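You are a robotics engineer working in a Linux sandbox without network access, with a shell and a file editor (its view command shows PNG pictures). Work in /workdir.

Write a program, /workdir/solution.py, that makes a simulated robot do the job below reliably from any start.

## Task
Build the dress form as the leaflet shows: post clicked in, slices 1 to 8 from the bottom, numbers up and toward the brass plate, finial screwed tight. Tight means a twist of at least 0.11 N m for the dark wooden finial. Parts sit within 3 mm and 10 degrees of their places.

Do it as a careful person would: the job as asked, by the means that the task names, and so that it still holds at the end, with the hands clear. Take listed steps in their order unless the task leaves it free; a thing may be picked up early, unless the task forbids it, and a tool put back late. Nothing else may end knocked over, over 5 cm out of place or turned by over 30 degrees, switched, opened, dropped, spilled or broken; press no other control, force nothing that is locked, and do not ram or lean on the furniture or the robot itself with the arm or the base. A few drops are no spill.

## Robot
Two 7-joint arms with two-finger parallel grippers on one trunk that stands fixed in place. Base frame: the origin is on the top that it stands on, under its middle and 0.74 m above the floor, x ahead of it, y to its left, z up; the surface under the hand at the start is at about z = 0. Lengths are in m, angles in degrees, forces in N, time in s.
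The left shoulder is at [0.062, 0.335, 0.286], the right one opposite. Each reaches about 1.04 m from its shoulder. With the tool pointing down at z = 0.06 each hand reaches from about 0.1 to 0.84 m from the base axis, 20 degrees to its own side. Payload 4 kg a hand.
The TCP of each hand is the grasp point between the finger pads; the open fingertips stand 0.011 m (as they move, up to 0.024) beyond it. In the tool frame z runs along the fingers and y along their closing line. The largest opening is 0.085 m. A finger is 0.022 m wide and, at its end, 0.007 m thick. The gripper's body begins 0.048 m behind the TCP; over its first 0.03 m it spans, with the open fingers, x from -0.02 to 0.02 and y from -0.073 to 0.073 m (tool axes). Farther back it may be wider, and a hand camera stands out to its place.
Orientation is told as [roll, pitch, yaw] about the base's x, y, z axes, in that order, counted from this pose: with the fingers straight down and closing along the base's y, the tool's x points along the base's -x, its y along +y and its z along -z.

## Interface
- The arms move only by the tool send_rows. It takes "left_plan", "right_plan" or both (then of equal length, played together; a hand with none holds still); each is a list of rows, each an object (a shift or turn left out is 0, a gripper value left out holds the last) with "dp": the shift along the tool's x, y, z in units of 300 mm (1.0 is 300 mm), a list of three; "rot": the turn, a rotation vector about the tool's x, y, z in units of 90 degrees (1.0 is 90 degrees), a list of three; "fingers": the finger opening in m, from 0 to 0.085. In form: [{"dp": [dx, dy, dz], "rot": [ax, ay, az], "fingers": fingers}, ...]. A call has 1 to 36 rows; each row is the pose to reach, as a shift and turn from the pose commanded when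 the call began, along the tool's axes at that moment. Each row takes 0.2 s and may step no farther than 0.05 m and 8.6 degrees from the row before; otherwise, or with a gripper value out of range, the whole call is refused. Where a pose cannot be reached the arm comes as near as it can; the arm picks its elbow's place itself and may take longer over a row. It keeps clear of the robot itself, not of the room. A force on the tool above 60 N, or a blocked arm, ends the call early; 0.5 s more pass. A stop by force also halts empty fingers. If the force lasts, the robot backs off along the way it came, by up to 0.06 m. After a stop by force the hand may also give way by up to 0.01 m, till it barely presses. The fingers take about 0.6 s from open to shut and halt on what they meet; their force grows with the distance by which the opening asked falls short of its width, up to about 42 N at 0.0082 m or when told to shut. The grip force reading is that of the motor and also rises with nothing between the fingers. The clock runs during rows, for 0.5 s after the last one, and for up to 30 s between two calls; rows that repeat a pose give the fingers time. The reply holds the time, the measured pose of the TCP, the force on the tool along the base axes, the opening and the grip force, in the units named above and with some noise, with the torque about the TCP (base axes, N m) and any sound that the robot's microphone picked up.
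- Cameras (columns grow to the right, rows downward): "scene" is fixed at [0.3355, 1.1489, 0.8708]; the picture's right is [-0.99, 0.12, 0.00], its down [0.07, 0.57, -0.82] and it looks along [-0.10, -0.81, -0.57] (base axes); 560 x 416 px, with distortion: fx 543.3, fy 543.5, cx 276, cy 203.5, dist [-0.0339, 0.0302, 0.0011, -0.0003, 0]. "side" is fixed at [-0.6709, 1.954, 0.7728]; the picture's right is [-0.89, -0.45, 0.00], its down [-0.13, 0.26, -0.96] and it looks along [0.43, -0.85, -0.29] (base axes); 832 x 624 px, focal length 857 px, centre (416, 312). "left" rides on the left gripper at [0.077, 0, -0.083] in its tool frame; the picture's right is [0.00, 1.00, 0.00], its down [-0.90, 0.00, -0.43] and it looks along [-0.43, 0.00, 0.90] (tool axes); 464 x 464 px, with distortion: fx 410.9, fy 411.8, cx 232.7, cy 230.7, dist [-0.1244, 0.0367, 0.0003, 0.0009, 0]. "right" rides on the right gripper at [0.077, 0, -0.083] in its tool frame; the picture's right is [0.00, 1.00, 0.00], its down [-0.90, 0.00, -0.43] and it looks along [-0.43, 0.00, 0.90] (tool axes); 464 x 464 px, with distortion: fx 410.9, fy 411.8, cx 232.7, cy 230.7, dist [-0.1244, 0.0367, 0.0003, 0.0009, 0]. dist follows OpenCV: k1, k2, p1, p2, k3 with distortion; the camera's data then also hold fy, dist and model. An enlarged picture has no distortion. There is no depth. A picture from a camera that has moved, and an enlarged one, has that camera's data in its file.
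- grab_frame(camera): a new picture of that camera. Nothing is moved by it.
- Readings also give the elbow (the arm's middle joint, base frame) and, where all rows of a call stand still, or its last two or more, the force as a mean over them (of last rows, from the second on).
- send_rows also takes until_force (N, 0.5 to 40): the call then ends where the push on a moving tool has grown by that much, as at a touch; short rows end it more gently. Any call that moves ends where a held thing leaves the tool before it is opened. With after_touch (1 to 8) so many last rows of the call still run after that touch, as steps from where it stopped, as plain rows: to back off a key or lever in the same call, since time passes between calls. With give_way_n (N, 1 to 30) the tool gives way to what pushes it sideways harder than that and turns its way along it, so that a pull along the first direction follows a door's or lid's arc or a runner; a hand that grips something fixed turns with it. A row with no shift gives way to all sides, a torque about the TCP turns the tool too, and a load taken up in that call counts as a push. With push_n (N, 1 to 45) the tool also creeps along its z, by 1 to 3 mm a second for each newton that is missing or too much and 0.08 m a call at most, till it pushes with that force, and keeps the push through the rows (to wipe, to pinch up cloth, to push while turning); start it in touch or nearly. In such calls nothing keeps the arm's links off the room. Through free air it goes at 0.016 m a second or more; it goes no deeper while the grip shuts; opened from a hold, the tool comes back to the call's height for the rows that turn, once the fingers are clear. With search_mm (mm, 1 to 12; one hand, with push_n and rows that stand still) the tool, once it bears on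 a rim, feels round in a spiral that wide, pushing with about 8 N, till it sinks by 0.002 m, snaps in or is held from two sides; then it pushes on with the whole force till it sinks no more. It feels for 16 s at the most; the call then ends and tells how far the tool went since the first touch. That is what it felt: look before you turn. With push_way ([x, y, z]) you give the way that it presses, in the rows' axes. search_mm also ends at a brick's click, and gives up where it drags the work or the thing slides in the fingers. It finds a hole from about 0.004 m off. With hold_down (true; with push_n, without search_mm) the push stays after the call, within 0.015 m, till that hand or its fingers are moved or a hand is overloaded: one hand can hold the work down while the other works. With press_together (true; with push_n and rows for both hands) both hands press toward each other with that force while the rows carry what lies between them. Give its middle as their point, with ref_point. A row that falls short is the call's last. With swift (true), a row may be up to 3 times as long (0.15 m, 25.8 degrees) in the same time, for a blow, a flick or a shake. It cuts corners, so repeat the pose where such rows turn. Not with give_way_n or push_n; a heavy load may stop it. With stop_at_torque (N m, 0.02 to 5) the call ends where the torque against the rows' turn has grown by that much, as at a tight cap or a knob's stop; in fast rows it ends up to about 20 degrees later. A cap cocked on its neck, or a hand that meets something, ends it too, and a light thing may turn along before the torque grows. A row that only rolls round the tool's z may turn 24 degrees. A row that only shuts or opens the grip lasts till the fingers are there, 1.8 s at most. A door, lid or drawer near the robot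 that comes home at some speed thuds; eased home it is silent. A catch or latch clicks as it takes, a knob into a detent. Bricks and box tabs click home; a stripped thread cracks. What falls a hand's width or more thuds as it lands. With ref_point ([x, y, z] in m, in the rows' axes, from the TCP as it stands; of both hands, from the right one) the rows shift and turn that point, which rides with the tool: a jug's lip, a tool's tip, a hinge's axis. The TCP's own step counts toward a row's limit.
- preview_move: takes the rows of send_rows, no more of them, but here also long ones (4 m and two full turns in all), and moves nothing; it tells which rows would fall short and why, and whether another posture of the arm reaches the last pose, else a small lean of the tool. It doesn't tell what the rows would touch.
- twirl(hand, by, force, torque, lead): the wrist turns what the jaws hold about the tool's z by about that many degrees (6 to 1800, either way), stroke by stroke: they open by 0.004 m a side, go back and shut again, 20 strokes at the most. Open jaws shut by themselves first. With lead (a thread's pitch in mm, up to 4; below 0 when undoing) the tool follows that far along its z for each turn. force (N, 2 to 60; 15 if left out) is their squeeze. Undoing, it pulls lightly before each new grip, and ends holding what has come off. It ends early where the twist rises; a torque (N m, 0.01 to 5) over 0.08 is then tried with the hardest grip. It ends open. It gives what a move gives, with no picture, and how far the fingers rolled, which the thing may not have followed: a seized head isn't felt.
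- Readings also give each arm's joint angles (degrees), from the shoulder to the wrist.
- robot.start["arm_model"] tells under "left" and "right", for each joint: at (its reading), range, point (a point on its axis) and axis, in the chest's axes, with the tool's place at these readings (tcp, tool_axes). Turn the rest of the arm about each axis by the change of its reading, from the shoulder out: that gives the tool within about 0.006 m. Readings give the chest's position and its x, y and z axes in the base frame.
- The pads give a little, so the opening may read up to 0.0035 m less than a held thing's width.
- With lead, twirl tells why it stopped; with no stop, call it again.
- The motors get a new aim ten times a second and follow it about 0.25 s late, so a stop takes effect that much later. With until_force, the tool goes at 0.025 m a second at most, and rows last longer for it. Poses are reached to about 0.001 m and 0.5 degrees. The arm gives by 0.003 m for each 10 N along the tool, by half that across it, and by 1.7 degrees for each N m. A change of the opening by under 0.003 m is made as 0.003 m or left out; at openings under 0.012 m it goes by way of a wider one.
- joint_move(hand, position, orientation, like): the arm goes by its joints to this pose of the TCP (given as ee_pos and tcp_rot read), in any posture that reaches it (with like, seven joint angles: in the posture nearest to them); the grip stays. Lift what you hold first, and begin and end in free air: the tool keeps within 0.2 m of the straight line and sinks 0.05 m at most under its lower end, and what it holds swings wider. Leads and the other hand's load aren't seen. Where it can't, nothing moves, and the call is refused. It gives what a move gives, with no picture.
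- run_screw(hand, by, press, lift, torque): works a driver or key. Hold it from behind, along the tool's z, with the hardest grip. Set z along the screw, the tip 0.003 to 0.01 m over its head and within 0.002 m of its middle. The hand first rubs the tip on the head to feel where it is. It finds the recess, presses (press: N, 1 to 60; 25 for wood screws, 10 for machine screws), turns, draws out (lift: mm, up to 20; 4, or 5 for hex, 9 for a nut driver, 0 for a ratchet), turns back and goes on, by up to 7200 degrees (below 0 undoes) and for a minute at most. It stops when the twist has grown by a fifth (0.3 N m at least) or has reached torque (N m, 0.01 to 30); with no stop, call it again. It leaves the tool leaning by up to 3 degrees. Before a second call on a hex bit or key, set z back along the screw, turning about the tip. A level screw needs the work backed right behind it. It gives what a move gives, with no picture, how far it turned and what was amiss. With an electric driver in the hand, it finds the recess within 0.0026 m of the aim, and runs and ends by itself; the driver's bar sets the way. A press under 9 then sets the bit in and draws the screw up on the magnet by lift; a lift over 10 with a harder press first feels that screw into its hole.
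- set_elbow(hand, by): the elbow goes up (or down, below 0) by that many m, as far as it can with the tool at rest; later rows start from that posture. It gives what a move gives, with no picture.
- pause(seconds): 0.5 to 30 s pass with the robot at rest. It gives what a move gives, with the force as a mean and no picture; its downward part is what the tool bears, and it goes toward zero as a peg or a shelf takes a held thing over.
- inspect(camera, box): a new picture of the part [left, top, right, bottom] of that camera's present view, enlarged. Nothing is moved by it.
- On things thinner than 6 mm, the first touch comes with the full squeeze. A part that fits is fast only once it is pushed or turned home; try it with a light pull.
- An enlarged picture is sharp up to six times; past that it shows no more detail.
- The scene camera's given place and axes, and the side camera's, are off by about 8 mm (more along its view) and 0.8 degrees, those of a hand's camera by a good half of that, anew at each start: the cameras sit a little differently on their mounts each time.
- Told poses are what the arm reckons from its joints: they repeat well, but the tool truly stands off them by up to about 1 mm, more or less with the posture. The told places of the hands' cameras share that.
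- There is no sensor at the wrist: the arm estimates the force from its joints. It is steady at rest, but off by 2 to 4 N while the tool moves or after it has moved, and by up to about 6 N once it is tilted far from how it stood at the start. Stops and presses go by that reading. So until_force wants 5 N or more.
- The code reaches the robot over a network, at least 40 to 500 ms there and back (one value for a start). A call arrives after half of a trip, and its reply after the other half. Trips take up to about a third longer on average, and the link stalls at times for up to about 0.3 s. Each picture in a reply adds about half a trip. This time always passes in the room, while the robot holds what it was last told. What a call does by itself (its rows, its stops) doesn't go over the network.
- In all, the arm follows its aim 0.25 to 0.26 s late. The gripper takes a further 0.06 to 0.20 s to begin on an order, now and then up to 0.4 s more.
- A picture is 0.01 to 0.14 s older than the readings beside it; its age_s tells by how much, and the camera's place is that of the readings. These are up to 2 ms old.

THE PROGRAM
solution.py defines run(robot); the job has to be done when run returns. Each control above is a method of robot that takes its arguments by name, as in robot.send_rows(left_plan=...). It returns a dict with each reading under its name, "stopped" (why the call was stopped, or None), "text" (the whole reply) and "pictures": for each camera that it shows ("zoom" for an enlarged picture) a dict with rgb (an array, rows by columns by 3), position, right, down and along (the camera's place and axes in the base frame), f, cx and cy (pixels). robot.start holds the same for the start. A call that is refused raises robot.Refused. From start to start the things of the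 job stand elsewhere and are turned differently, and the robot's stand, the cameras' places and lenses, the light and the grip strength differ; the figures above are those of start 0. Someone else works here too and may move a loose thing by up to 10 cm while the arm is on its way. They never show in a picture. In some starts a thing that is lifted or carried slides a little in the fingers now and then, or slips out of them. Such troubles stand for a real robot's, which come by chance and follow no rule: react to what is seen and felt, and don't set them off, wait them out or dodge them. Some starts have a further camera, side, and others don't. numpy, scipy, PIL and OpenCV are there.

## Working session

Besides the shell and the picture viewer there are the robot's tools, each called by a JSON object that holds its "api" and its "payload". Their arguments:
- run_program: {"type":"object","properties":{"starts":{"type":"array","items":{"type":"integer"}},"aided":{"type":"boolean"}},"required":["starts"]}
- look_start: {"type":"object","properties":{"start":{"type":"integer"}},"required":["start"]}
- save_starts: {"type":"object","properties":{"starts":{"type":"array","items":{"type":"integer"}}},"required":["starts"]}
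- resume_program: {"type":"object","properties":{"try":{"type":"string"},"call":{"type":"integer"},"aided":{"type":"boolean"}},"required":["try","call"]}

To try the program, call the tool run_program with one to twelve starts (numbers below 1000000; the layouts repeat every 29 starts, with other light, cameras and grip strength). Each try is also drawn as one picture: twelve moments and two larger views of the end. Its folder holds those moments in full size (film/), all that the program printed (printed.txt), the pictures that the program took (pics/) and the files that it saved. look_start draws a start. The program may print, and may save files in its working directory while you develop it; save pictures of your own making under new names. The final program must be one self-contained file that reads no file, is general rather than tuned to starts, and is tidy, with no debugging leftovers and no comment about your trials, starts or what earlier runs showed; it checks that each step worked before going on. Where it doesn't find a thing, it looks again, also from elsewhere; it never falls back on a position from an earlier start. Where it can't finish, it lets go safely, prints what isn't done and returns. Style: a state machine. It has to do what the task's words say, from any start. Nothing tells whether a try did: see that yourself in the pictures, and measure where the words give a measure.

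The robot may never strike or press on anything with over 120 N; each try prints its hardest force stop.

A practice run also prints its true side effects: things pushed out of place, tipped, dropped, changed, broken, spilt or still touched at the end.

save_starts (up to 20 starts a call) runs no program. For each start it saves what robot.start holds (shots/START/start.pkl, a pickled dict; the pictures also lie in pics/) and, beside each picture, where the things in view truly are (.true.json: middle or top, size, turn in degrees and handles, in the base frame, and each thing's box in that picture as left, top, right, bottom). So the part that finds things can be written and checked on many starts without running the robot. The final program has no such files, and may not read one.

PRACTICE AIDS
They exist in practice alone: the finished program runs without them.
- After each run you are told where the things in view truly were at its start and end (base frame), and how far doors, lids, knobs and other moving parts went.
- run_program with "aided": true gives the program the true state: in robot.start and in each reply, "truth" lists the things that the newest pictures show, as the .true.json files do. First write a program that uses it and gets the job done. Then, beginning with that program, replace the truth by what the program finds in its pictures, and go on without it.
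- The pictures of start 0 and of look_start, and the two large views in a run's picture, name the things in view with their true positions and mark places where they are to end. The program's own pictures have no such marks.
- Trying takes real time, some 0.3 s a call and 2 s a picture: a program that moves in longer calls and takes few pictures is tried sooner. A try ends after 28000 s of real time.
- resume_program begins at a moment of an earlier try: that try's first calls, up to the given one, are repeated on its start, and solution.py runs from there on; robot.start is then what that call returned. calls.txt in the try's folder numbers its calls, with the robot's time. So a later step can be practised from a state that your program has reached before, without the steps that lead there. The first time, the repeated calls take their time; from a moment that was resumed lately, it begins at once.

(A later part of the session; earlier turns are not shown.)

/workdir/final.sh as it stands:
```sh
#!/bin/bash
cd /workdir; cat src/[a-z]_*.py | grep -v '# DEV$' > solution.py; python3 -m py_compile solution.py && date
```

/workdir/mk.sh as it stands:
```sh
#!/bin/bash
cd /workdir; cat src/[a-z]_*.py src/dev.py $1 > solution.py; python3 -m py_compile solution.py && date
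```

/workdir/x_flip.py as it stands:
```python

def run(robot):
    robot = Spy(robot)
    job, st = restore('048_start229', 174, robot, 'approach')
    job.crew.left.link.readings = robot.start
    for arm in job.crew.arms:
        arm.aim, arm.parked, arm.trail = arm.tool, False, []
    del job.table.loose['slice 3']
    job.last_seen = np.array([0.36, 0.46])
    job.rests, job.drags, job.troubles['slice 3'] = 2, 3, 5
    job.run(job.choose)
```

{"api": "run_program", "payload": {"starts": [215]}}

```text
start 215: the program ran to its end; ended at 1764 s after 861 calls; force stops 0; side effects: none; picture: runs/051_start215/film.png
truly, at the start (base frame, m): dress form foot middle [0.23, -0.231, 0.014], turned 11.0 degrees; long dark sleeve middle [0.47, 0.151, 0.015], turned -5.0 degrees; dress form slice middle [0.235, -0.525, 0.017], turned -68.0 degrees; dress form slice middle [0.361, 0.057, 0.017], turned 90.0 degrees; dress form slice middle [0.254, -0.089, 0.017], turned 147.0 degrees; dress form slice middle [0.374, -0.425, 0.017], turned -7.0 degrees; dress form slice middle [0.214, 0.099, 0.014], turned -58.0 degrees; dress form slice middle [0.428, -0.539, 0.017], turned -88.0 degrees; dress form slice middle [0.359, -0.068, 0.017], turned -86.0 degrees; dress form slice middle [0.24, -0.37, 0.017], turned 161.0 degrees; short pale neck middle [0.49, -0.58, 0.017], turned 109.0 degrees; brass neck disc middle [0.401, -0.337, 0.012], turned -27.0 degrees; flat metal post middle [0.492, -0.008, 0.015], turned -180.0 degrees; dark wooden finial middle [0.47, -0.425, 0.022], turned -104.0 degrees; finial board middle [0.368, -0.46, 0.009], turned -90.0 degrees; post board middle [0.358, -0.005, 0.016], turned -90.0 degrees
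truly, at the end (base frame, m): dress form foot middle [0.23, -0.23, 0.014], turned 10.0 degrees; long dark sleeve middle [0.229, -0.231, 0.05], turned 95.0 degrees; dress form slice middle [0.229, -0.23, 0.077], turned 10.0 degrees; dress form slice middle [0.229, -0.23, 0.095], turned 9.0 degrees; dress form slice middle [0.229, -0.229, 0.113], turned 9.0 degrees; dress form slice middle [0.23, -0.232, 0.131], turned 9.0 degrees; dress form slice middle [0.23, -0.234, 0.149], turned 9.0 degrees; dress form slice middle [0.23, -0.234, 0.167], turned 9.0 degrees; dress form slice middle [0.23, -0.233, 0.185], turned 9.0 degrees; dress form slice middle [0.23, -0.231, 0.203], turned 9.0 degrees; short pale neck middle [0.23, -0.229, 0.221], turned -160.0 degrees; brass neck disc middle [0.229, -0.231, 0.234], turned -57.0 degrees; flat metal post middle [0.23, -0.23, 0.128], turned 10.0 degrees; dark wooden finial middle [0.23, -0.23, 0.255], turned 33.0 degrees
The dress form is built.
```

```bash
cd /workdir && sed -i 's/np.array(\[0.48, 0.38\])/np.array([0.36, 0.46])/; s/= 1, 3, 4/= 2, 3, 5/' x_flip.py && ./mk.sh x_flip.py
```

```text
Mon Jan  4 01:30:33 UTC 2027
```

{"api": "resume_program", "payload": {"try": "049_start229", "call": 328}}

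```text
start 229: the program crashed; ended at 667 s after 6 calls; force stops 0; side effects: none; picture: runs/052_start229/film.png
truly, at the start (base frame, m): dress form foot middle [0.316, -0.081, 0.014], turned -179.0 degrees; long dark sleeve middle [0.473, 0.262, 0.026], turned -19.0 degrees; dress form slice middle [0.253, -0.413, 0.017], turned 143.0 degrees; dress form slice middle [0.361, 0.207, 0.017], turned 90.0 degrees; dress form slice middle [0.241, 0.057, 0.017], turned 32.0 degrees; dress form slice middle [0.361, -0.242, 0.017], turned -100.0 degrees; dress form slice middle [0.265, 0.167, 0.017], turned 15.0 degrees; dress form slice middle [0.39, -0.358, 0.017], turned -67.0 degrees; dress form slice middle [0.411, 0.06, 0.017], turned 115.0 degrees; dress form slice middle [0.27, -0.243, 0.017], turned -84.0 degrees; short pale neck middle [0.487, -0.406, 0.017], turned -41.0 degrees; brass neck disc middle [0.462, -0.162, 0.008], turned 70.0 degrees; flat metal post middle [0.451, 0.205, 0.132], turned -90.0 degrees; dark wooden finial middle [0.477, -0.292, 0.022], turned -55.0 degrees; dress form leaflet middle [0.615, -0.106, 0.133], turned -91.0 degrees; finial board middle [0.358, -0.305, 0.009], turned -90.0 degrees
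truly, at the end (base frame, m): dress form foot middle [0.316, -0.081, 0.014], turned -179.0 degrees; long dark sleeve middle [0.315, -0.081, 0.05], turned -40.0 degrees; dress form slice middle [0.315, -0.082, 0.077], turned -179.0 degrees; dress form slice middle [0.316, -0.082, 0.095], turned -180.0 degrees; dress form slice middle [0.332, 0.54, 0.009], turned -155.0 degrees; dress form slice middle [0.359, -0.243, 0.017], turned -100.0 degrees; dress form slice middle [0.264, 0.169, 0.017], turned 14.0 degrees; dress form slice middle [0.389, -0.358, 0.017], turned -67.0 degrees; dress form slice middle [0.409, 0.061, 0.017], turned 114.0 degrees; dress form slice middle [0.269, -0.243, 0.017], turned -84.0 degrees; short pale neck middle [0.485, -0.407, 0.017], turned -41.0 degrees; brass neck disc middle [0.462, -0.162, 0.008], turned 70.0 degrees; flat metal post middle [0.316, -0.081, 0.128], turned 0.0 degrees; dark wooden finial middle [0.477, -0.292, 0.022], turned 12.0 degrees
Traceback (most recent call last):
  File "solution.py", line 2328, in run
    job.run(job.choose)
    ~~~~~~~^^^^^^^^^^^^
  File "solution.py", line 1846, in run
    state = state()
  File "solution.py", line 1971, in search
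    self.crew.survey(self.arm, place, self.arm.side * (70, 0, -60, 110, 35)[self.searches % 5])
    ~~~~~~~~~~~~~~~~^^^^^^^^^^^^^^^^^^^^^^^^^^^^^^^^^^^^^^^^^^^^^^^^^^^^^^^^^^^^^^^^^^^^^^^^^^^
  File "solution.py", line 1469, in survey
    spots = [spot for spot, _ in patch_middles(above, table.unexplained(above, 1), 8 * MM)]
                                                      ~~~~~~~~~~~~~~~~~^^^^^^^^^^
  File "solution.py", line 1293, in unexplained
    patches = filled(picture.colours['warm'] & self.searched(picture)) > 0
                                               ~~~~~~~~~~~~~^^^^^^^^^
  File "solution.py", line 1284, in searched
    points, (near, far, aside) = picture.level(0.015), self.searched_area
                                                       ^^^^^^^^^^^^^^^^^^
AttributeError: 'Table' object has no attribute 'searched_area'
```

```bash
cd /workdir && sed -i "s/    del job.table.loose\['slice 3'\]/    del job.table.loose['slice 3']; job.table.searched_area = WORK_AREA/" x_flip.py && ./mk.sh x_flip.py
```

```text
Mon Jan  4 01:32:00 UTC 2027
```

{"api": "resume_program", "payload": {"try": "049_start229", "call": 328}}

```text
start 229: the program ran to its end; ended at 1549 s after 367 calls; force stops 0; side effects: none; picture: runs/053_start229/film.png
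truly, at the start (base frame, m): dress form foot middle [0.316, -0.081, 0.014], turned -179.0 degrees; long dark sleeve middle [0.473, 0.262, 0.026], turned -19.0 degrees; dress form slice middle [0.253, -0.413, 0.017], turned 143.0 degrees; dress form slice middle [0.361, 0.207, 0.017], turned 90.0 degrees; dress form slice middle [0.241, 0.057, 0.017], turned 32.0 degrees; dress form slice middle [0.361, -0.242, 0.017], turned -100.0 degrees; dress form slice middle [0.265, 0.167, 0.017], turned 15.0 degrees; dress form slice middle [0.39, -0.358, 0.017], turned -67.0 degrees; dress form slice middle [0.411, 0.06, 0.017], turned 115.0 degrees; dress form slice middle [0.27, -0.243, 0.017], turned -84.0 degrees; short pale neck middle [0.487, -0.406, 0.017], turned -41.0 degrees; brass neck disc middle [0.462, -0.162, 0.008], turned 70.0 degrees; flat metal post middle [0.451, 0.205, 0.132], turned -90.0 degrees; dark wooden finial middle [0.477, -0.292, 0.022], turned -55.0 degrees; dress form leaflet middle [0.615, -0.106, 0.133], turned -91.0 degrees; finial board middle [0.358, -0.305, 0.009], turned -90.0 degrees
truly, at the end (base frame, m): dress form foot middle [0.316, -0.082, 0.014], turned -180.0 degrees; long dark sleeve middle [0.315, -0.082, 0.05], turned -40.0 degrees; dress form slice middle [0.316, -0.082, 0.077], turned -180.0 degrees; dress form slice middle [0.316, -0.082, 0.095], turned 180.0 degrees; dress form slice middle [0.315, -0.083, 0.113], turned 178.0 degrees; dress form slice middle [0.316, -0.081, 0.131], turned 179.0 degrees; dress form slice middle [0.316, -0.077, 0.149], turned 179.0 degrees; dress form slice middle [0.316, -0.077, 0.166], turned 180.0 degrees; dress form slice middle [0.315, -0.079, 0.184], turned 179.0 degrees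; dress form slice middle [0.315, -0.081, 0.202], turned 178.0 degrees; short pale neck middle [0.316, -0.081, 0.22], turned 15.0 degrees; brass neck disc middle [0.315, -0.082, 0.233], turned 116.0 degrees; flat metal post middle [0.316, -0.082, 0.128], turned -1.0 degrees; dark wooden finial middle [0.316, -0.082, 0.254], turned -175.0 degrees
slice 3: it was not found
neck: there is no way to take it
The dress form is built.
```

```bash
cd /workdir; for r in runs/05[0-3]*/log.txt; do echo $r $(grep -A0 "^blocked\|^jammed" $r | cut -c1-75 | tr '\n' ';'); done; grep -v " inspect \| joint \| send_ " runs/053_start229/log.txt | grep -B4 -A7 "TROUBLE neck" | cut -c1-150; ./final.sh; cp solution.py final_v4.py; rm -rf src_v4; cp -r src src_v4; awk 'length>120' solution.py; grep -n "DEV\|truth\|open(\|log(" solution.py | grep -v np.log; python3 -m pyflakes solution.py 2>&1 | head; diff final_v3.py solution.py
```

```text
runs/050_start215/log.txt blocked at [ 0.2299 -0.2314 0.2468] [0. 0. 0.];
runs/050_start217/log.txt blocked at [ 0.2403 -0.0407 0.2463] [0. 0. 0.];
runs/050_start218/log.txt blocked at [ 0.3423 -0.1268 0.2475] [0. 0. 0.];
runs/050_start220/log.txt
runs/051_start215/log.txt blocked at [ 0.2304 -0.2299 0.0267] [0. 0. 0.];--;blocked at [ 0.2301 -0.2311 0.2477] [0. 0. 0.];
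runs/052_start229/log.txt
runs/053_start229/log.txt blocked at [ 0.3136 -0.0795 0.2476] [0. 0. 0.];
STATE leave slice 8 430
SEATED slice 8 0.65 0.55 [-0.7522 -0.075   2.0267] [-0.2627  1.0727  0.0132]
STATE tick_off slice 8 433
STATE choose slice 8 433
TROUBLE neck there is no way to take it
STATE recover neck 433
STATE choose neck 433
STATE search neck 433
STATE choose neck 441
PLAN neck right lean 0 cost 19 rest None [ 0.      0.     23.3993] 0.044
STATE approach neck 441
look 0.86 [-1.174   0.8997  0.    ] [0. 0. 0.] tilt 0
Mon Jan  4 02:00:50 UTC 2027
python3.13: No module named pyflakes
1199,1200c1199,1201
< ELBOW_ROOM = 0.68
< SEARCHED_SIDEWAYS = 0.6
---
> BEHIND = barrier((-0.45, 0, 0), X)
> ELBOW_ROOM, NEXT_BENCH = 0.68, 0.73
> WORK_AREA, WHOLE_TABLE = (0.11, 0.71, 0.6), (0.0, 0.71, 0.72)  # From and to how far ahead, and how far to either side.
1212c1213
<         self.middle, self.far_end = 0.06, 0.68
---
>         self.middle, self.far_end, self.searched_area = 0.06, 0.68, WORK_AREA
1230c1231,1233
<         solids = [barrier((self.far_end, 0, 0), -X), barrier((0, self.middle - ELBOW_ROOM, 0), Y)]
---
>         """The walls, the space over the next bench and far behind the robot, and the things on the table."""
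>         solids = [barrier((self.far_end, 0, 0), -X), barrier((0, self.middle - ELBOW_ROOM, 0), Y), BEHIND,
>                   Solid(pose(place=(0, self.middle + NEXT_BENCH + 1, 0)), (1, 1, TALLEST + 0.03))]
1280,1282c1283,1285
<         """The pixels that show the work area, and not the leaflet, the robot or what is on the foot."""
<         points = picture.level(0.015)
<         area = (np.abs(points[..., 1] - self.middle) < SEARCHED_SIDEWAYS) & (np.abs(points[..., 0] - 0.41) < 0.3)
---
>         """The pixels that show the searched area, and not the leaflet, the robot or what is on the foot."""
>         points, (near, far, aside) = picture.level(0.015), self.searched_area
>         area = (near < points[..., 0]) & (points[..., 0] < far) & (np.abs(points[..., 1] - self.middle) < aside)
1814c1817
< MOST_TROUBLES, MOST_RESTS = 12, 6
---
> MOST_TROUBLES, MOST_RESTS, MOST_DRAGS = 15, 8, 6
1835c1838
<         self.troubles, self.rests, self.searches = dict.fromkeys(SEATS, 0), 0, 0
---
>         self.troubles, self.rests, self.drags, self.searches = dict.fromkeys(SEATS, 0), 0, 0, 0
1942c1945
<         if not self.plan and self.troubles[self.name] > 1 and self.rests < MOST_RESTS:
---
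>         if not self.plan and self.troubles[self.name] > 1 and self.drags < MOST_DRAGS:
1946c1949
<             raise Trouble('there is no way to take it')
---
>             raise Trouble('it has been put down too often' if self.plan else 'there is no way to take it')
1964c1967
<         self.form_in_doubt = True
---
>         table.searched_area, self.form_in_doubt = WHOLE_TABLE, True
1970d1972
<         self.rests += 1
1977a1980
>         self.drags += 1
2080c2083,2084
<         """Lower the part by the depth past the top; where it bears on the rim, lift it and try again close by."""
---
>         """Lower the part by the depth past the top; where it bears on the rim, lift it and try again close by.
>         A rim that is felt higher than it was taken to be also lies nearer along the camera's line of sight."""
2081a2086
>         sight, rise = apply(self.arm.tool, CAMERA_PLACE) - np.append(self.seated[:2, 3], top), 0.0
2083,2084c2088,2089
<         for ahead, side in PROBES:
<             offset = MM * (ahead * np.cross(aside, Z) + side * aside)
---
>         for ahead, side in PROBES[:1] + PROBES:
>             offset = rise * sight / sight[2] + MM * (ahead * np.cross(aside, Z) + side * aside)
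2087c2092,2093
<             if self.sink(self.over(top, -depth, offset), 0.0015) < 2 * MM:
---
>             short = self.sink(self.over(top, -depth, offset), 0.0015)
>             if short < min(0.6 * depth, 4 * MM):
2089a2096
>             rise = 0.6 * np.clip(rise + short - depth, 0, 3 * MM)
2109c2116
<         """Lower the part over the post's tip and down to its seat."""
---
>         """Lower the part over the post's tip and down to its seat, a little more firmly each time that it rubs."""
2112,2113c2119,2120
<         for _ in range(3):
<             if self.sink(self.over(seat, -MM), 0.005) < 7 * MM:
---
>         for force in np.linspace(TOUCH, BEARING, 4).tolist():
>             if self.sink(self.over(seat, -MM), 0.005, force) < 7 * MM:
2131c2138
<         self.rests = 0
---
>         self.rests = self.drags = 0
```

```bash
cd /workdir && cmp solution.py final_v4.py && echo same && wc -l solution.py && python -c "import ast;ast.parse(open('solution.py').read())" && grep -n -i -E "open\(|imwrite|truth|pickle|start [0-9]" solution.py | head; ls -t | head -20
```

```text
same
2232 solution.py
src_v4
final_v4.py
__pycache__
solution.py
runs
x_flip.py
sides.png
x_turn.py
s221.png
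t73.py
t72.py
o2.txt
o1.txt
s229.png
ends046.png
src_v3
final_v3.py
t71.py
t70.py
t69.py
```

{"api": "run_program", "payload": {"starts": [233,234,235,236,237,238,239,240,241,242]}}

```text
start 233: the program ran to its end; ended at 1156 s after 474 calls; force stops 0; side effects: none; picture: runs/054_start233/film.png
truly, at the start (base frame, m): dress form foot middle [0.329, -0.03, 0.014], turned -100.0 degrees; long dark sleeve middle [0.47, 0.041, 0.015], turned -175.0 degrees; dress form slice middle [0.274, -0.372, 0.017], turned -111.0 degrees; dress form slice middle [0.351, 0.296, 0.017], turned 95.0 degrees; dress form slice middle [0.26, 0.102, 0.017], turned -104.0 degrees; dress form slice middle [0.352, -0.215, 0.017], turned -34.0 degrees; dress form slice middle [0.214, 0.297, 0.014], turned -134.0 degrees; dress form slice middle [0.366, -0.318, 0.017], turned 82.0 degrees; dress form slice middle [0.359, 0.132, 0.017], turned -86.0 degrees; dress form slice middle [0.217, -0.214, 0.015], turned 118.0 degrees; short pale neck middle [0.433, -0.215, 0.017], turned -169.0 degrees; brass neck disc middle [0.487, -0.169, 0.012], turned -83.0 degrees; flat metal post middle [0.465, 0.176, 0.018], turned 0.0 degrees; dark wooden finial middle [0.534, -0.284, 0.013], turned 163.0 degrees; post board middle [0.358, 0.195, 0.016], turned -90.0 degrees; dress form leaflet middle [0.623, -0.03, 0.133], turned -90.0 degrees
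truly, at the end (base frame, m): dress form foot middle [0.328, -0.031, 0.014], turned -98.0 degrees; long dark sleeve middle [0.328, -0.031, 0.05], turned -53.0 degrees; dress form slice middle [0.328, -0.031, 0.077], turned -98.0 degrees; dress form slice middle [0.329, -0.031, 0.095], turned -98.0 degrees; dress form slice middle [0.329, -0.03, 0.113], turned -98.0 degrees; dress form slice middle [0.327, -0.031, 0.131], turned -98.0 degrees; dress form slice middle [0.324, -0.03, 0.149], turned -98.0 degrees; dress form slice middle [0.324, -0.03, 0.167], turned -98.0 degrees; dress form slice middle [0.325, -0.03, 0.185], turned -98.0 degrees; dress form slice middle [0.328, -0.031, 0.203], turned -98.0 degrees; short pale neck middle [0.329, -0.031, 0.221], turned -167.0 degrees; brass neck disc middle [0.328, -0.031, 0.234], turned -81.0 degrees; flat metal post middle [0.328, -0.031, 0.128], turned -98.0 degrees; dark wooden finial middle [0.328, -0.031, 0.255], turned -171.0 degrees
The dress form is built.

start 234: the program ran to its end; ended at 1206 s after 426 calls; force stops 0; side effects: none; picture: runs/054_start234/film.png
truly, at the start (base frame, m): dress form foot middle [0.299, -0.129, 0.014], turned -88.0 degrees; long dark sleeve middle [0.476, 0.02, 0.026], turned 111.0 degrees; dress form slice middle [0.246, -0.465, 0.017], turned 85.0 degrees; dress form slice middle [0.323, 0.203, 0.017], turned -57.0 degrees; dress form slice middle [0.234, 0.034, 0.017], turned -134.0 degrees; dress form slice middle [0.364, -0.299, 0.017], turned -107.0 degrees; dress form slice middle [0.216, 0.167, 0.014], turned -83.0 degrees; dress form slice middle [0.377, -0.418, 0.017], turned 87.0 degrees; dress form slice middle [0.35, -0.004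, 0.017], turned 36.0 degrees; dress form slice middle [0.266, -0.257, 0.017], turned -127.0 degrees; short pale neck middle [0.443, -0.431, 0.017], turned 56.0 degrees; brass neck disc middle [0.471, -0.348, 0.012], turned -47.0 degrees; flat metal post middle [0.509, 0.235, 0.011], turned 87.0 degrees; dark wooden finial middle [0.453, -0.293, 0.025], turned 83.0 degrees; dress form leaflet middle [0.613, -0.126, 0.133], turned -90.0 degrees; post board middle [0.358, 0.095, 0.016], turned -90.0 degrees
truly, at the end (base frame, m): dress form foot middle [0.299, -0.129, 0.014], turned -90.0 degrees; long dark sleeve middle [0.298, -0.129, 0.05], turned 83.0 degrees; dress form slice middle [0.3, -0.129, 0.077], turned -89.0 degrees; dress form slice middle [0.3, -0.128, 0.095], turned -90.0 degrees; dress form slice middle [0.3, -0.129, 0.113], turned -90.0 degrees; dress form slice middle [0.297, -0.129, 0.131], turned -90.0 degrees; dress form slice middle [0.294, -0.128, 0.149], turned -90.0 degrees; dress form slice middle [0.295, -0.129, 0.167], turned -90.0 degrees; dress form slice middle [0.296, -0.129, 0.185], turned -90.0 degrees; dress form slice middle [0.299, -0.129, 0.203], turned -90.0 degrees; short pale neck middle [0.299, -0.128, 0.221], turned 105.0 degrees; brass neck disc middle [0.299, -0.129, 0.234], turned 23.0 degrees; flat metal post middle [0.299, -0.129, 0.128], turned 90.0 degrees; dark wooden finial middle [0.299, -0.129, 0.255], turned -31.0 degrees
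The dress form is built.

start 235: the program ran to its end; ended at 1209 s after 476 calls; force stops 0; side effects: none; picture: runs/054_start235/film.png
truly, at the start (base frame, m): dress form foot middle [0.315, -0.221, 0.014], turned -90.0 degrees; long dark sleeve middle [0.503, 0.106, 0.022], turned -36.0 degrees; dress form slice middle [0.225, -0.505, 0.017], turned -34.0 degrees; dress form slice middle [0.361, 0.058, 0.017], turned 90.0 degrees; dress form slice middle [0.245, -0.096, 0.017], turned -36.0 degrees; dress form slice middle [0.332, -0.395, 0.017], turned 13.0 degrees; dress form slice middle [0.268, 0.101, 0.017], turned -92.0 degrees; dress form slice middle [0.366, -0.518, 0.017], turned 82.0 degrees; dress form slice middle [0.359, -0.068, 0.017], turned -86.0 degrees; dress form slice middle [0.218, -0.39, 0.016], turned 30.0 degrees; short pale neck middle [0.47, -0.597, 0.013], turned -64.0 degrees; brass neck disc middle [0.493, -0.441, 0.01], turned -170.0 degrees; flat metal post middle [0.473, 0.006, 0.017], turned 0.0 degrees; dark wooden finial middle [0.515, -0.54, 0.014], turned -52.0 degrees; finial board middle [0.358, -0.455, 0.009], turned -90.0 degrees; dress form leaflet middle [0.626, -0.263, 0.133], turned -91.0 degrees
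truly, at the end (base frame, m): dress form foot middle [0.314, -0.22, 0.014], turned -90.0 degrees; long dark sleeve middle [0.314, -0.22, 0.05], turned -104.0 degrees; dress form slice middle [0.315, -0.22, 0.077], turned -90.0 degrees; dress form slice middle [0.315, -0.22, 0.095], turned -90.0 degrees; dress form slice middle [0.315, -0.22, 0.113], turned -90.0 degrees; dress form slice middle [0.312, -0.22, 0.131], turned -90.0 degrees; dress form slice middle [0.31, -0.221, 0.149], turned -91.0 degrees; dress form slice middle [0.31, -0.221, 0.166], turned -90.0 degrees; dress form slice middle [0.311, -0.22, 0.184], turned -91.0 degrees; dress form slice middle [0.314, -0.22, 0.202], turned -92.0 degrees; short pale neck middle [0.315, -0.221, 0.22], turned 6.0 degrees; brass neck disc middle [0.314, -0.22, 0.233], turned -86.0 degrees; flat metal post middle [0.314, -0.22, 0.128], turned 90.0 degrees; dark wooden finial middle [0.314, -0.22, 0.254], turned 133.0 degrees
post: the fingers did not get hold of it
slice 1: it is not seen on its seat
The dress form is built.

start 236: the program ran to its end; ended at 1118 s after 438 calls; force stops 0; side effects: none; picture: runs/054_start236/film.png
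truly, at the start (base frame, m): dress form foot middle [0.322, -0.234, 0.014], turned -66.0 degrees; long dark sleeve middle [0.51, 0.083, 0.015], turned 79.0 degrees; dress form slice middle [0.214, -0.517, 0.015], turned -167.0 degrees; dress form slice middle [0.384, 0.016, 0.017], turned 11.0 degrees; dress form slice middle [0.232, -0.063, 0.017], turned 34.0 degrees; dress form slice middle [0.412, -0.411, 0.017], turned 172.0 degrees; dress form slice middle [0.262, 0.1, 0.017], turned 43.0 degrees; dress form slice middle [0.366, -0.518, 0.017], turned 82.0 degrees; dress form slice middle [0.332, -0.096, 0.017], turned 88.0 degrees; dress form slice middle [0.235, -0.408, 0.017], turned -33.0 degrees; short pale neck middle [0.475, -0.357, 0.017], turned -90.0 degrees; brass neck disc middle [0.427, -0.598, 0.008], turned -121.0 degrees; flat metal post middle [0.458, 0.133, 0.015], turned -59.0 degrees; dark wooden finial middle [0.479, -0.4, 0.022], turned 65.0 degrees; dress form leaflet middle [0.618, -0.251, 0.133], turned -90.0 degrees; finial board middle [0.358, -0.455, 0.009], turned -90.0 degrees
truly, at the end (base frame, m): dress form foot middle [0.321, -0.234, 0.014], turned -68.0 degrees; long dark sleeve middle [0.321, -0.233, 0.05], turned -10.0 degrees; dress form slice middle [0.322, -0.234, 0.077], turned -67.0 degrees; dress form slice middle [0.322, -0.233, 0.095], turned -68.0 degrees; dress form slice middle [0.322, -0.233, 0.113], turned -67.0 degrees; dress form slice middle [0.319, -0.235, 0.131], turned -66.0 degrees; dress form slice middle [0.317, -0.235, 0.149], turned -68.0 degrees; dress form slice middle [0.317, -0.235, 0.167], turned -68.0 degrees; dress form slice middle [0.318, -0.234, 0.185], turned -68.0 degrees;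 dress form slice middle [0.321, -0.234, 0.203], turned -68.0 degrees; short pale neck middle [0.322, -0.233, 0.221], turned -38.0 degrees; brass neck disc middle [0.321, -0.234, 0.234], turned -123.0 degrees; flat metal post middle [0.321, -0.234, 0.128], turned 112.0 degrees; dark wooden finial middle [0.321, -0.234, 0.255], turned 90.0 degrees
slice 3: it is not seen on its seat
finial: it does not lie where it did
The dress form is built.

start 237: the program ran to its end; ended at 1194 s after 444 calls; force stops 0; side effects: none; picture: runs/054_start237/film.png
truly, at the start (base frame, m): dress form foot middle [0.235, 0.016, 0.014], turned 15.0 degrees; long dark sleeve middle [0.491, 0.154, 0.026], turned -90.0 degrees; dress form slice middle [0.271, -0.268, 0.017], turned -90.0 degrees; dress form slice middle [0.368, 0.307, 0.017], turned 92.0 degrees; dress form slice middle [0.249, 0.186, 0.017], turned -163.0 degrees; dress form slice middle [0.412, -0.124, 0.017], turned -87.0 degrees; dress form slice middle [0.27, 0.346, 0.017], turned 110.0 degrees; dress form slice middle [0.377, -0.284, 0.017], turned 38.0 degrees; dress form slice middle [0.384, 0.197, 0.017], turned -112.0 degrees; dress form slice middle [0.248, -0.128, 0.017], turned 41.0 degrees; short pale neck middle [0.499, -0.277, 0.013], turned 162.0 degrees; brass neck disc middle [0.448, -0.205, 0.012], turned 90.0 degrees; flat metal post middle [0.447, 0.361, 0.015], turned 162.0 degrees; dark wooden finial middle [0.497, -0.168, 0.015], turned 1.0 degrees; dress form leaflet middle [0.628, 0.009, 0.133], turned -90.0 degrees; finial board middle [0.358, -0.205, 0.009], turned -90.0 degrees
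truly, at the end (base frame, m): dress form foot middle [0.235, 0.017, 0.014], turned 11.0 degrees; long dark sleeve middle [0.236, 0.017, 0.05], turned 99.0 degrees; dress form slice middle [0.235, 0.018, 0.077], turned 11.0 degrees; dress form slice middle [0.235, 0.018, 0.095], turned 11.0 degrees; dress form slice middle [0.235, 0.017, 0.113], turned 11.0 degrees; dress form slice middle [0.235, 0.016, 0.131], turned 10.0 degrees; dress form slice middle [0.236, 0.013, 0.149], turned 12.0 degrees; dress form slice middle [0.236, 0.013, 0.167], turned 12.0 degrees; dress form slice middle [0.236, 0.013, 0.185], turned 11.0 degrees; dress form slice middle [0.235, 0.016, 0.203], turned 11.0 degrees; short pale neck middle [0.235, 0.017, 0.221], turned -103.0 degrees; brass neck disc middle [0.235, 0.016, 0.234], turned 46.0 degrees; flat metal post middle [0.235, 0.017, 0.128], turned 11.0 degrees; dark wooden finial middle [0.235, 0.017, 0.255], turned 120.0 degrees
The dress form is built.

start 238: the program ran to its end; ended at 1037 s after 450 calls; force stops 0; side effects: none; picture: runs/054_start238/film.png
truly, at the start (base frame, m): dress form foot middle [0.291, -0.233, 0.014], turned -77.0 degrees; long dark sleeve middle [0.476, -0.081, 0.026], turned -151.0 degrees; dress form slice middle [0.231, -0.533, 0.017], turned 17.0 degrees; dress form slice middle [0.331, 0.089, 0.017], turned -86.0 degrees; dress form slice middle [0.271, -0.067, 0.017], turned -82.0 degrees; dress form slice middle [0.334, -0.387, 0.017], turned 100.0 degrees; dress form slice middle [0.214, 0.044, 0.014], turned 105.0 degrees; dress form slice middle [0.352, -0.484, 0.017], turned -107.0 degrees; dress form slice middle [0.361, -0.077, 0.017], turned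 -98.0 degrees; dress form slice middle [0.242, -0.403, 0.017], turned 160.0 degrees; short pale neck middle [0.491, -0.59, 0.014], turned 48.0 degrees; brass neck disc middle [0.485, -0.427, 0.012], turned 152.0 degrees; flat metal post middle [0.469, 0.09, 0.015], turned 69.0 degrees; dark wooden finial middle [0.473, -0.339, 0.022], turned -139.0 degrees; finial board middle [0.358, -0.455, 0.009], turned -90.0 degrees; post board middle [0.358, -0.005, 0.016], turned -90.0 degrees
truly, at the end (base frame, m): dress form foot middle [0.291, -0.233, 0.014], turned -80.0 degrees; long dark sleeve middle [0.29, -0.233, 0.05], turned 169.0 degrees; dress form slice middle [0.291, -0.232, 0.077], turned -80.0 degrees; dress form slice middle [0.292, -0.233, 0.095], turned -80.0 degrees; dress form slice middle [0.291, -0.233, 0.113], turned -80.0 degrees; dress form slice middle [0.289, -0.233, 0.131], turned -80.0 degrees; dress form slice middle [0.287, -0.234, 0.149], turned -80.0 degrees; dress form slice middle [0.287, -0.234, 0.166], turned -80.0 degrees; dress form slice middle [0.287, -0.234, 0.184], turned -81.0 degrees; dress form slice middle [0.291, -0.233, 0.202], turned -81.0 degrees; short pale neck middle [0.291, -0.234, 0.22], turned 101.0 degrees; brass neck disc middle [0.291, -0.232, 0.233], turned -147.0 degrees; flat metal post middle [0.291, -0.233, 0.128], turned 100.0 degrees; dark wooden finial middle [0.291, -0.233, 0.254], turned -156.0 degrees
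slice 3: it slipped out of the fingers
slice 8: the right arm was stopped on its way: stopped (right hand): the held thing left the tool; the commanded pose is now the measured one
slice 8: the right arm was stopped on its way: stopped (right hand): the held thing left the tool; the commanded pose is now the measured one
The dress form is built.

start 239: the program ran to its end; ended at 988 s after 430 calls; force stops 0; side effects: none; picture: runs/054_start239/film.png
truly, at the start (base frame, m): dress form foot middle [0.307, -0.132, 0.014], turned -97.0 degrees; long dark sleeve middle [0.476, -0.018, 0.026], turned 19.0 degrees; dress form slice middle [0.261, -0.455, 0.017], turned 85.0 degrees; dress form slice middle [0.361, 0.158, 0.017], turned 90.0 degrees; dress form slice middle [0.282, 0.044, 0.017], turned -32.0 degrees; dress form slice middle [0.385, -0.281, 0.017], turned 65.0 degrees; dress form slice middle [0.262, 0.175, 0.017], turned -122.0 degrees; dress form slice middle [0.359, -0.396, 0.017], turned -157.0 degrees; dress form slice middle [0.396, 0.035, 0.017], turned -58.0 degrees; dress form slice middle [0.27, -0.292, 0.017], turned -84.0 degrees; short pale neck middle [0.452, -0.373, 0.017], turned -31.0 degrees; brass neck disc middle [0.501, -0.49, 0.008], turned -92.0 degrees; flat metal post middle [0.448, 0.214, 0.015], turned 98.0 degrees; dark wooden finial middle [0.485, -0.287, 0.022], turned 147.0 degrees; dress form leaflet middle [0.623, -0.13, 0.133], turned -90.0 degrees; post board middle [0.358, 0.095, 0.016], turned -90.0 degrees
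truly, at the end (base frame, m): dress form foot middle [0.307, -0.132, 0.014], turned -97.0 degrees; long dark sleeve middle [0.308, -0.133, 0.05], turned 2.0 degrees; dress form slice middle [0.308, -0.133, 0.077], turned -97.0 degrees; dress form slice middle [0.308, -0.132, 0.095], turned -96.0 degrees; dress form slice middle [0.308, -0.133, 0.113], turned -97.0 degrees; dress form slice middle [0.306, -0.133, 0.131], turned -97.0 degrees; dress form slice middle [0.303, -0.132, 0.149], turned -98.0 degrees; dress form slice middle [0.303, -0.132, 0.167], turned -97.0 degrees; dress form slice middle [0.304, -0.132, 0.185], turned -97.0 degrees; dress form slice middle [0.308, -0.132, 0.203], turned -97.0 degrees; short pale neck middle [0.308, -0.133, 0.221], turned 31.0 degrees; brass neck disc middle [0.307, -0.132, 0.234], turned -9.0 degrees; flat metal post middle [0.307, -0.132, 0.128], turned 83.0 degrees; dark wooden finial middle [0.307, -0.132, 0.255], turned -29.0 degrees
slice 6: it does not lie where it did
The dress form is built.

start 240: the program ran to its end; ended at 1484 s after 495 calls; force stops 0; side effects: none; picture: runs/054_start240/film.png
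truly, at the start (base frame, m): dress form foot middle [0.278, 0.067, 0.014], turned 178.0 degrees; long dark sleeve middle [0.451, 0.191, 0.026], turned -51.0 degrees; dress form slice middle [0.273, -0.262, 0.017], turned 155.0 degrees; dress form slice middle [0.387, 0.397, 0.017], turned -86.0 degrees; dress form slice middle [0.243, 0.267, 0.017], turned -127.0 degrees; dress form slice middle [0.336, -0.059, 0.017], turned -137.0 degrees; dress form slice middle [0.217, 0.399, 0.015], turned 6.0 degrees; dress form slice middle [0.362, -0.176, 0.017], turned 180.0 degrees; dress form slice middle [0.37, 0.265, 0.017], turned -178.0 degrees; dress form slice middle [0.22, -0.139, 0.015], turned 78.0 degrees; short pale neck middle [0.446, -0.179, 0.017], turned -162.0 degrees; brass neck disc middle [0.417, -0.291, 0.01], turned -4.0 degrees; flat metal post middle [0.509, 0.451, 0.01], turned 10.0 degrees; dark wooden finial middle [0.46, -0.089, 0.022], turned 43.0 degrees; finial board middle [0.358, -0.155, 0.009], turned -90.0 degrees; dress form leaflet middle [0.629, 0.09, 0.133], turned -90.0 degrees
truly, at the end (base frame, m): dress form foot middle [0.279, 0.066, 0.014], turned 178.0 degrees; long dark sleeve middle [0.279, 0.067, 0.05], turned -55.0 degrees; dress form slice middle [0.278, 0.066, 0.077], turned 177.0 degrees; dress form slice middle [0.278, 0.065, 0.095], turned 177.0 degrees; dress form slice middle [0.278, 0.065, 0.113], turned 176.0 degrees; dress form slice middle [0.279, 0.067, 0.131], turned 177.0 degrees; dress form slice middle [0.279, 0.07, 0.149], turned 178.0 degrees; dress form slice middle [0.278, 0.07, 0.167], turned 177.0 degrees; dress form slice middle [0.279, 0.069, 0.185], turned 177.0 degrees; dress form slice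 middle [0.279, 0.066, 0.203], turned 177.0 degrees; short pale neck middle [0.278, 0.066, 0.221], turned -166.0 degrees; brass neck disc middle [0.278, 0.066, 0.234], turned 102.0 degrees; flat metal post middle [0.279, 0.066, 0.128], turned -3.0 degrees; dark wooden finial middle [0.279, 0.066, 0.255], turned -37.0 degrees
finial: it does not lie where it did
finial: no clear way for the left arm
The dress form is built.

start 241: the program ran to its end; ended at 1334 s after 582 calls; force stops 0; side effects: none; picture: runs/054_start241/film.png
truly, at the start (base frame, m): dress form foot middle [0.29, -0.213, 0.014], turned -88.0 degrees; long dark sleeve middle [0.45, -0.008, 0.026], turned -54.0 degrees; dress form slice middle [0.25, -0.545, 0.017], turned -43.0 degrees; dress form slice middle [0.362, 0.112, 0.017], turned -11.0 degrees; dress form slice middle [0.229, -0.045, 0.017], turned 143.0 degrees; dress form slice middle [0.38, -0.37, 0.017], turned 67.0 degrees; dress form slice middle [0.239, 0.106, 0.017], turned -157.0 degrees; dress form slice middle [0.381, -0.505, 0.017], turned 29.0 degrees; dress form slice middle [0.36, -0.08, 0.017], turned -107.0 degrees; dress form slice middle [0.226, -0.408, 0.015], turned -63.0 degrees; short pale neck middle [0.463, -0.579, 0.017], turned -124.0 degrees; brass neck disc middle [0.493, -0.487, 0.012], turned 34.0 degrees; flat metal post middle [0.467, 0.131, 0.015], turned 92.0 degrees; dark wooden finial middle [0.462, -0.349, 0.022], turned 160.0 degrees; dress form leaflet middle [0.62, -0.225, 0.133], turned -87.0 degrees; finial board middle [0.369, -0.465, 0.009], turned -90.0 degrees
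truly, at the end (base frame, m): dress form foot middle [0.289, -0.21, 0.014], turned -94.0 degrees; long dark sleeve middle [0.29, -0.21, 0.05], turned -128.0 degrees; dress form slice middle [0.29, -0.21, 0.077], turned -95.0 degrees; dress form slice middle [0.29, -0.211, 0.095], turned -95.0 degrees; dress form slice middle [0.29, -0.211, 0.113], turned -93.0 degrees; dress form slice middle [0.288, -0.211, 0.131], turned -95.0 degrees; dress form slice middle [0.285, -0.211, 0.149], turned -93.0 degrees; dress form slice middle [0.285, -0.21, 0.166], turned -94.0 degrees; dress form slice middle [0.286, -0.211, 0.184], turned -95.0 degrees; dress form slice middle [0.289, -0.211, 0.202], turned -95.0 degrees; short pale neck middle [0.289, -0.211, 0.22], turned -61.0 degrees; brass neck disc middle [0.29, -0.211, 0.233], turned 97.0 degrees; flat metal post middle [0.289, -0.21, 0.128], turned 86.0 degrees; dark wooden finial middle [0.289, -0.21, 0.254], turned 55.0 degrees
finial: it does not go in
The dress form is built.

start 242: the program ran to its end; ended at 1162 s after 468 calls; force stops 0; side effects: none; picture: runs/054_start242/film.png
truly, at the start (base frame, m): dress form foot middle [0.25, -0.008, 0.014], turned -1.0 degrees; long dark sleeve middle [0.461, 0.08, 0.026], turned 62.0 degrees; dress form slice middle [0.265, -0.38, 0.017], turned -112.0 degrees; dress form slice middle [0.36, 0.26, 0.017], turned 91.0 degrees; dress form slice middle [0.272, 0.134, 0.017], turned -81.0 degrees; dress form slice middle [0.359, -0.211, 0.017], turned -62.0 degrees; dress form slice middle [0.236, 0.251, 0.017], turned 171.0 degrees; dress form slice middle [0.367, -0.31, 0.017], turned -178.0 degrees; dress form slice middle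 [0.369, 0.106, 0.017], turned 87.0 degrees; dress form slice middle [0.218, -0.229, 0.016], turned -5.0 degrees; short pale neck middle [0.471, -0.337, 0.017], turned 146.0 degrees; brass neck disc middle [0.456, -0.224, 0.012], turned -7.0 degrees; flat metal post middle [0.439, 0.189, 0.019], turned 117.0 degrees; dark wooden finial middle [0.539, -0.496, 0.014], turned -51.0 degrees; dress form leaflet middle [0.627, -0.086, 0.133], turned -91.0 degrees; post board middle [0.358, 0.198, 0.016], turned -89.0 degrees
truly, at the end (base frame, m): dress form foot middle [0.25, -0.008, 0.014], turned -1.0 degrees; long dark sleeve middle [0.249, -0.008, 0.05], turned -81.0 degrees; dress form slice middle [0.25, -0.007, 0.077], turned -3.0 degrees; dress form slice middle [0.25, -0.007, 0.095], turned -3.0 degrees; dress form slice middle [0.251, -0.007, 0.113], turned -2.0 degrees; dress form slice middle [0.25, -0.009, 0.131], turned -2.0 degrees; dress form slice middle [0.25, -0.012, 0.149], turned -2.0 degrees; dress form slice middle [0.25, -0.012, 0.167], turned -3.0 degrees; dress form slice middle [0.25, -0.011, 0.185], turned -2.0 degrees; dress form slice middle [0.251, -0.008, 0.203], turned -2.0 degrees; short pale neck middle [0.25, -0.007, 0.221], turned -157.0 degrees; brass neck disc middle [0.251, -0.007, 0.234], turned -40.0 degrees; flat metal post middle [0.25, -0.008, 0.128], turned -2.0 degrees; dark wooden finial middle [0.25, -0.008, 0.255], turned 9.0 degrees
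slice 4: the fingers did not get hold of it
finial: it does not lie where it did
The dress form is built.
```

```bash
cd /workdir && ls runs/054_start233 runs/054_start233/film && ls runs/054_start233/pics | tail -8 && cat > ends.py <<'EOF'
import sys,glob,cv2,numpy as np
run=sys.argv[1]
tiles=[]
for d in sorted(glob.glob(f'runs/{run}_start*')):
    film=sorted(glob.glob(d+'/film/*.png'))
    z=sorted(glob.glob(d+'/pics/*zoom*.png'))
    a=cv2.imread(film[-1]); b=cv2.imread(z[-1])
    H=300
    a=cv2.resize(a,(400,H),interpolation=cv2.INTER_AREA); b=cv2.resize(b,(300,H),interpolation=cv2.INTER_AREA)
    t=np.hstack([a,b]); cv2.putText(t,d.split('start')[-1],(5,22),0,0.8,(0,0,255),2)
    tiles.append(t)
while len(tiles)%2: tiles.append(np.zeros_like(tiles[0]))
cv2.imwrite(f'ends{run}.png',np.vstack([np.hstack(tiles[i:i+2]) for i in range(0,len(tiles),2)]))
EOF
python ends.py 054; for s in 233 234 235 236 237 238 239 240 241 242; do echo "$s: $(grep -i twirl runs/054_start$s/calls.txt | tail -1 | cut -c1-260)"; done
```

```text
runs/054_start233:
calls.txt
film
film.png
pics
printed.txt
solution.py

runs/054_start233/film:
00_0s.png
01_34s.png
02_71s.png
03_125s.png
04_190s.png
05_260s.png
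06_369s.png
07_461s.png
08_574s.png
09_711s.png
10_1003s.png
11_1156s.png
491_zoom.json
491_zoom.png
497_zoom.json
497_zoom.png
500_zoom.json
500_zoom.png
520_zoom.json
520_zoom.png
233: 467 1148.3 s twirl
234: 420 1196.9 s twirl
235: 470 1198.5 s twirl
236: 432 1107.1 s twirl
237: 438 1183.9 s twirl
238: 443 1028.0 s twirl
239: 423 977.9 s twirl
240: 489 1472.4 s twirl
241: 574 1323.2 s twirl
242: 462 1151.8 s twirl
```

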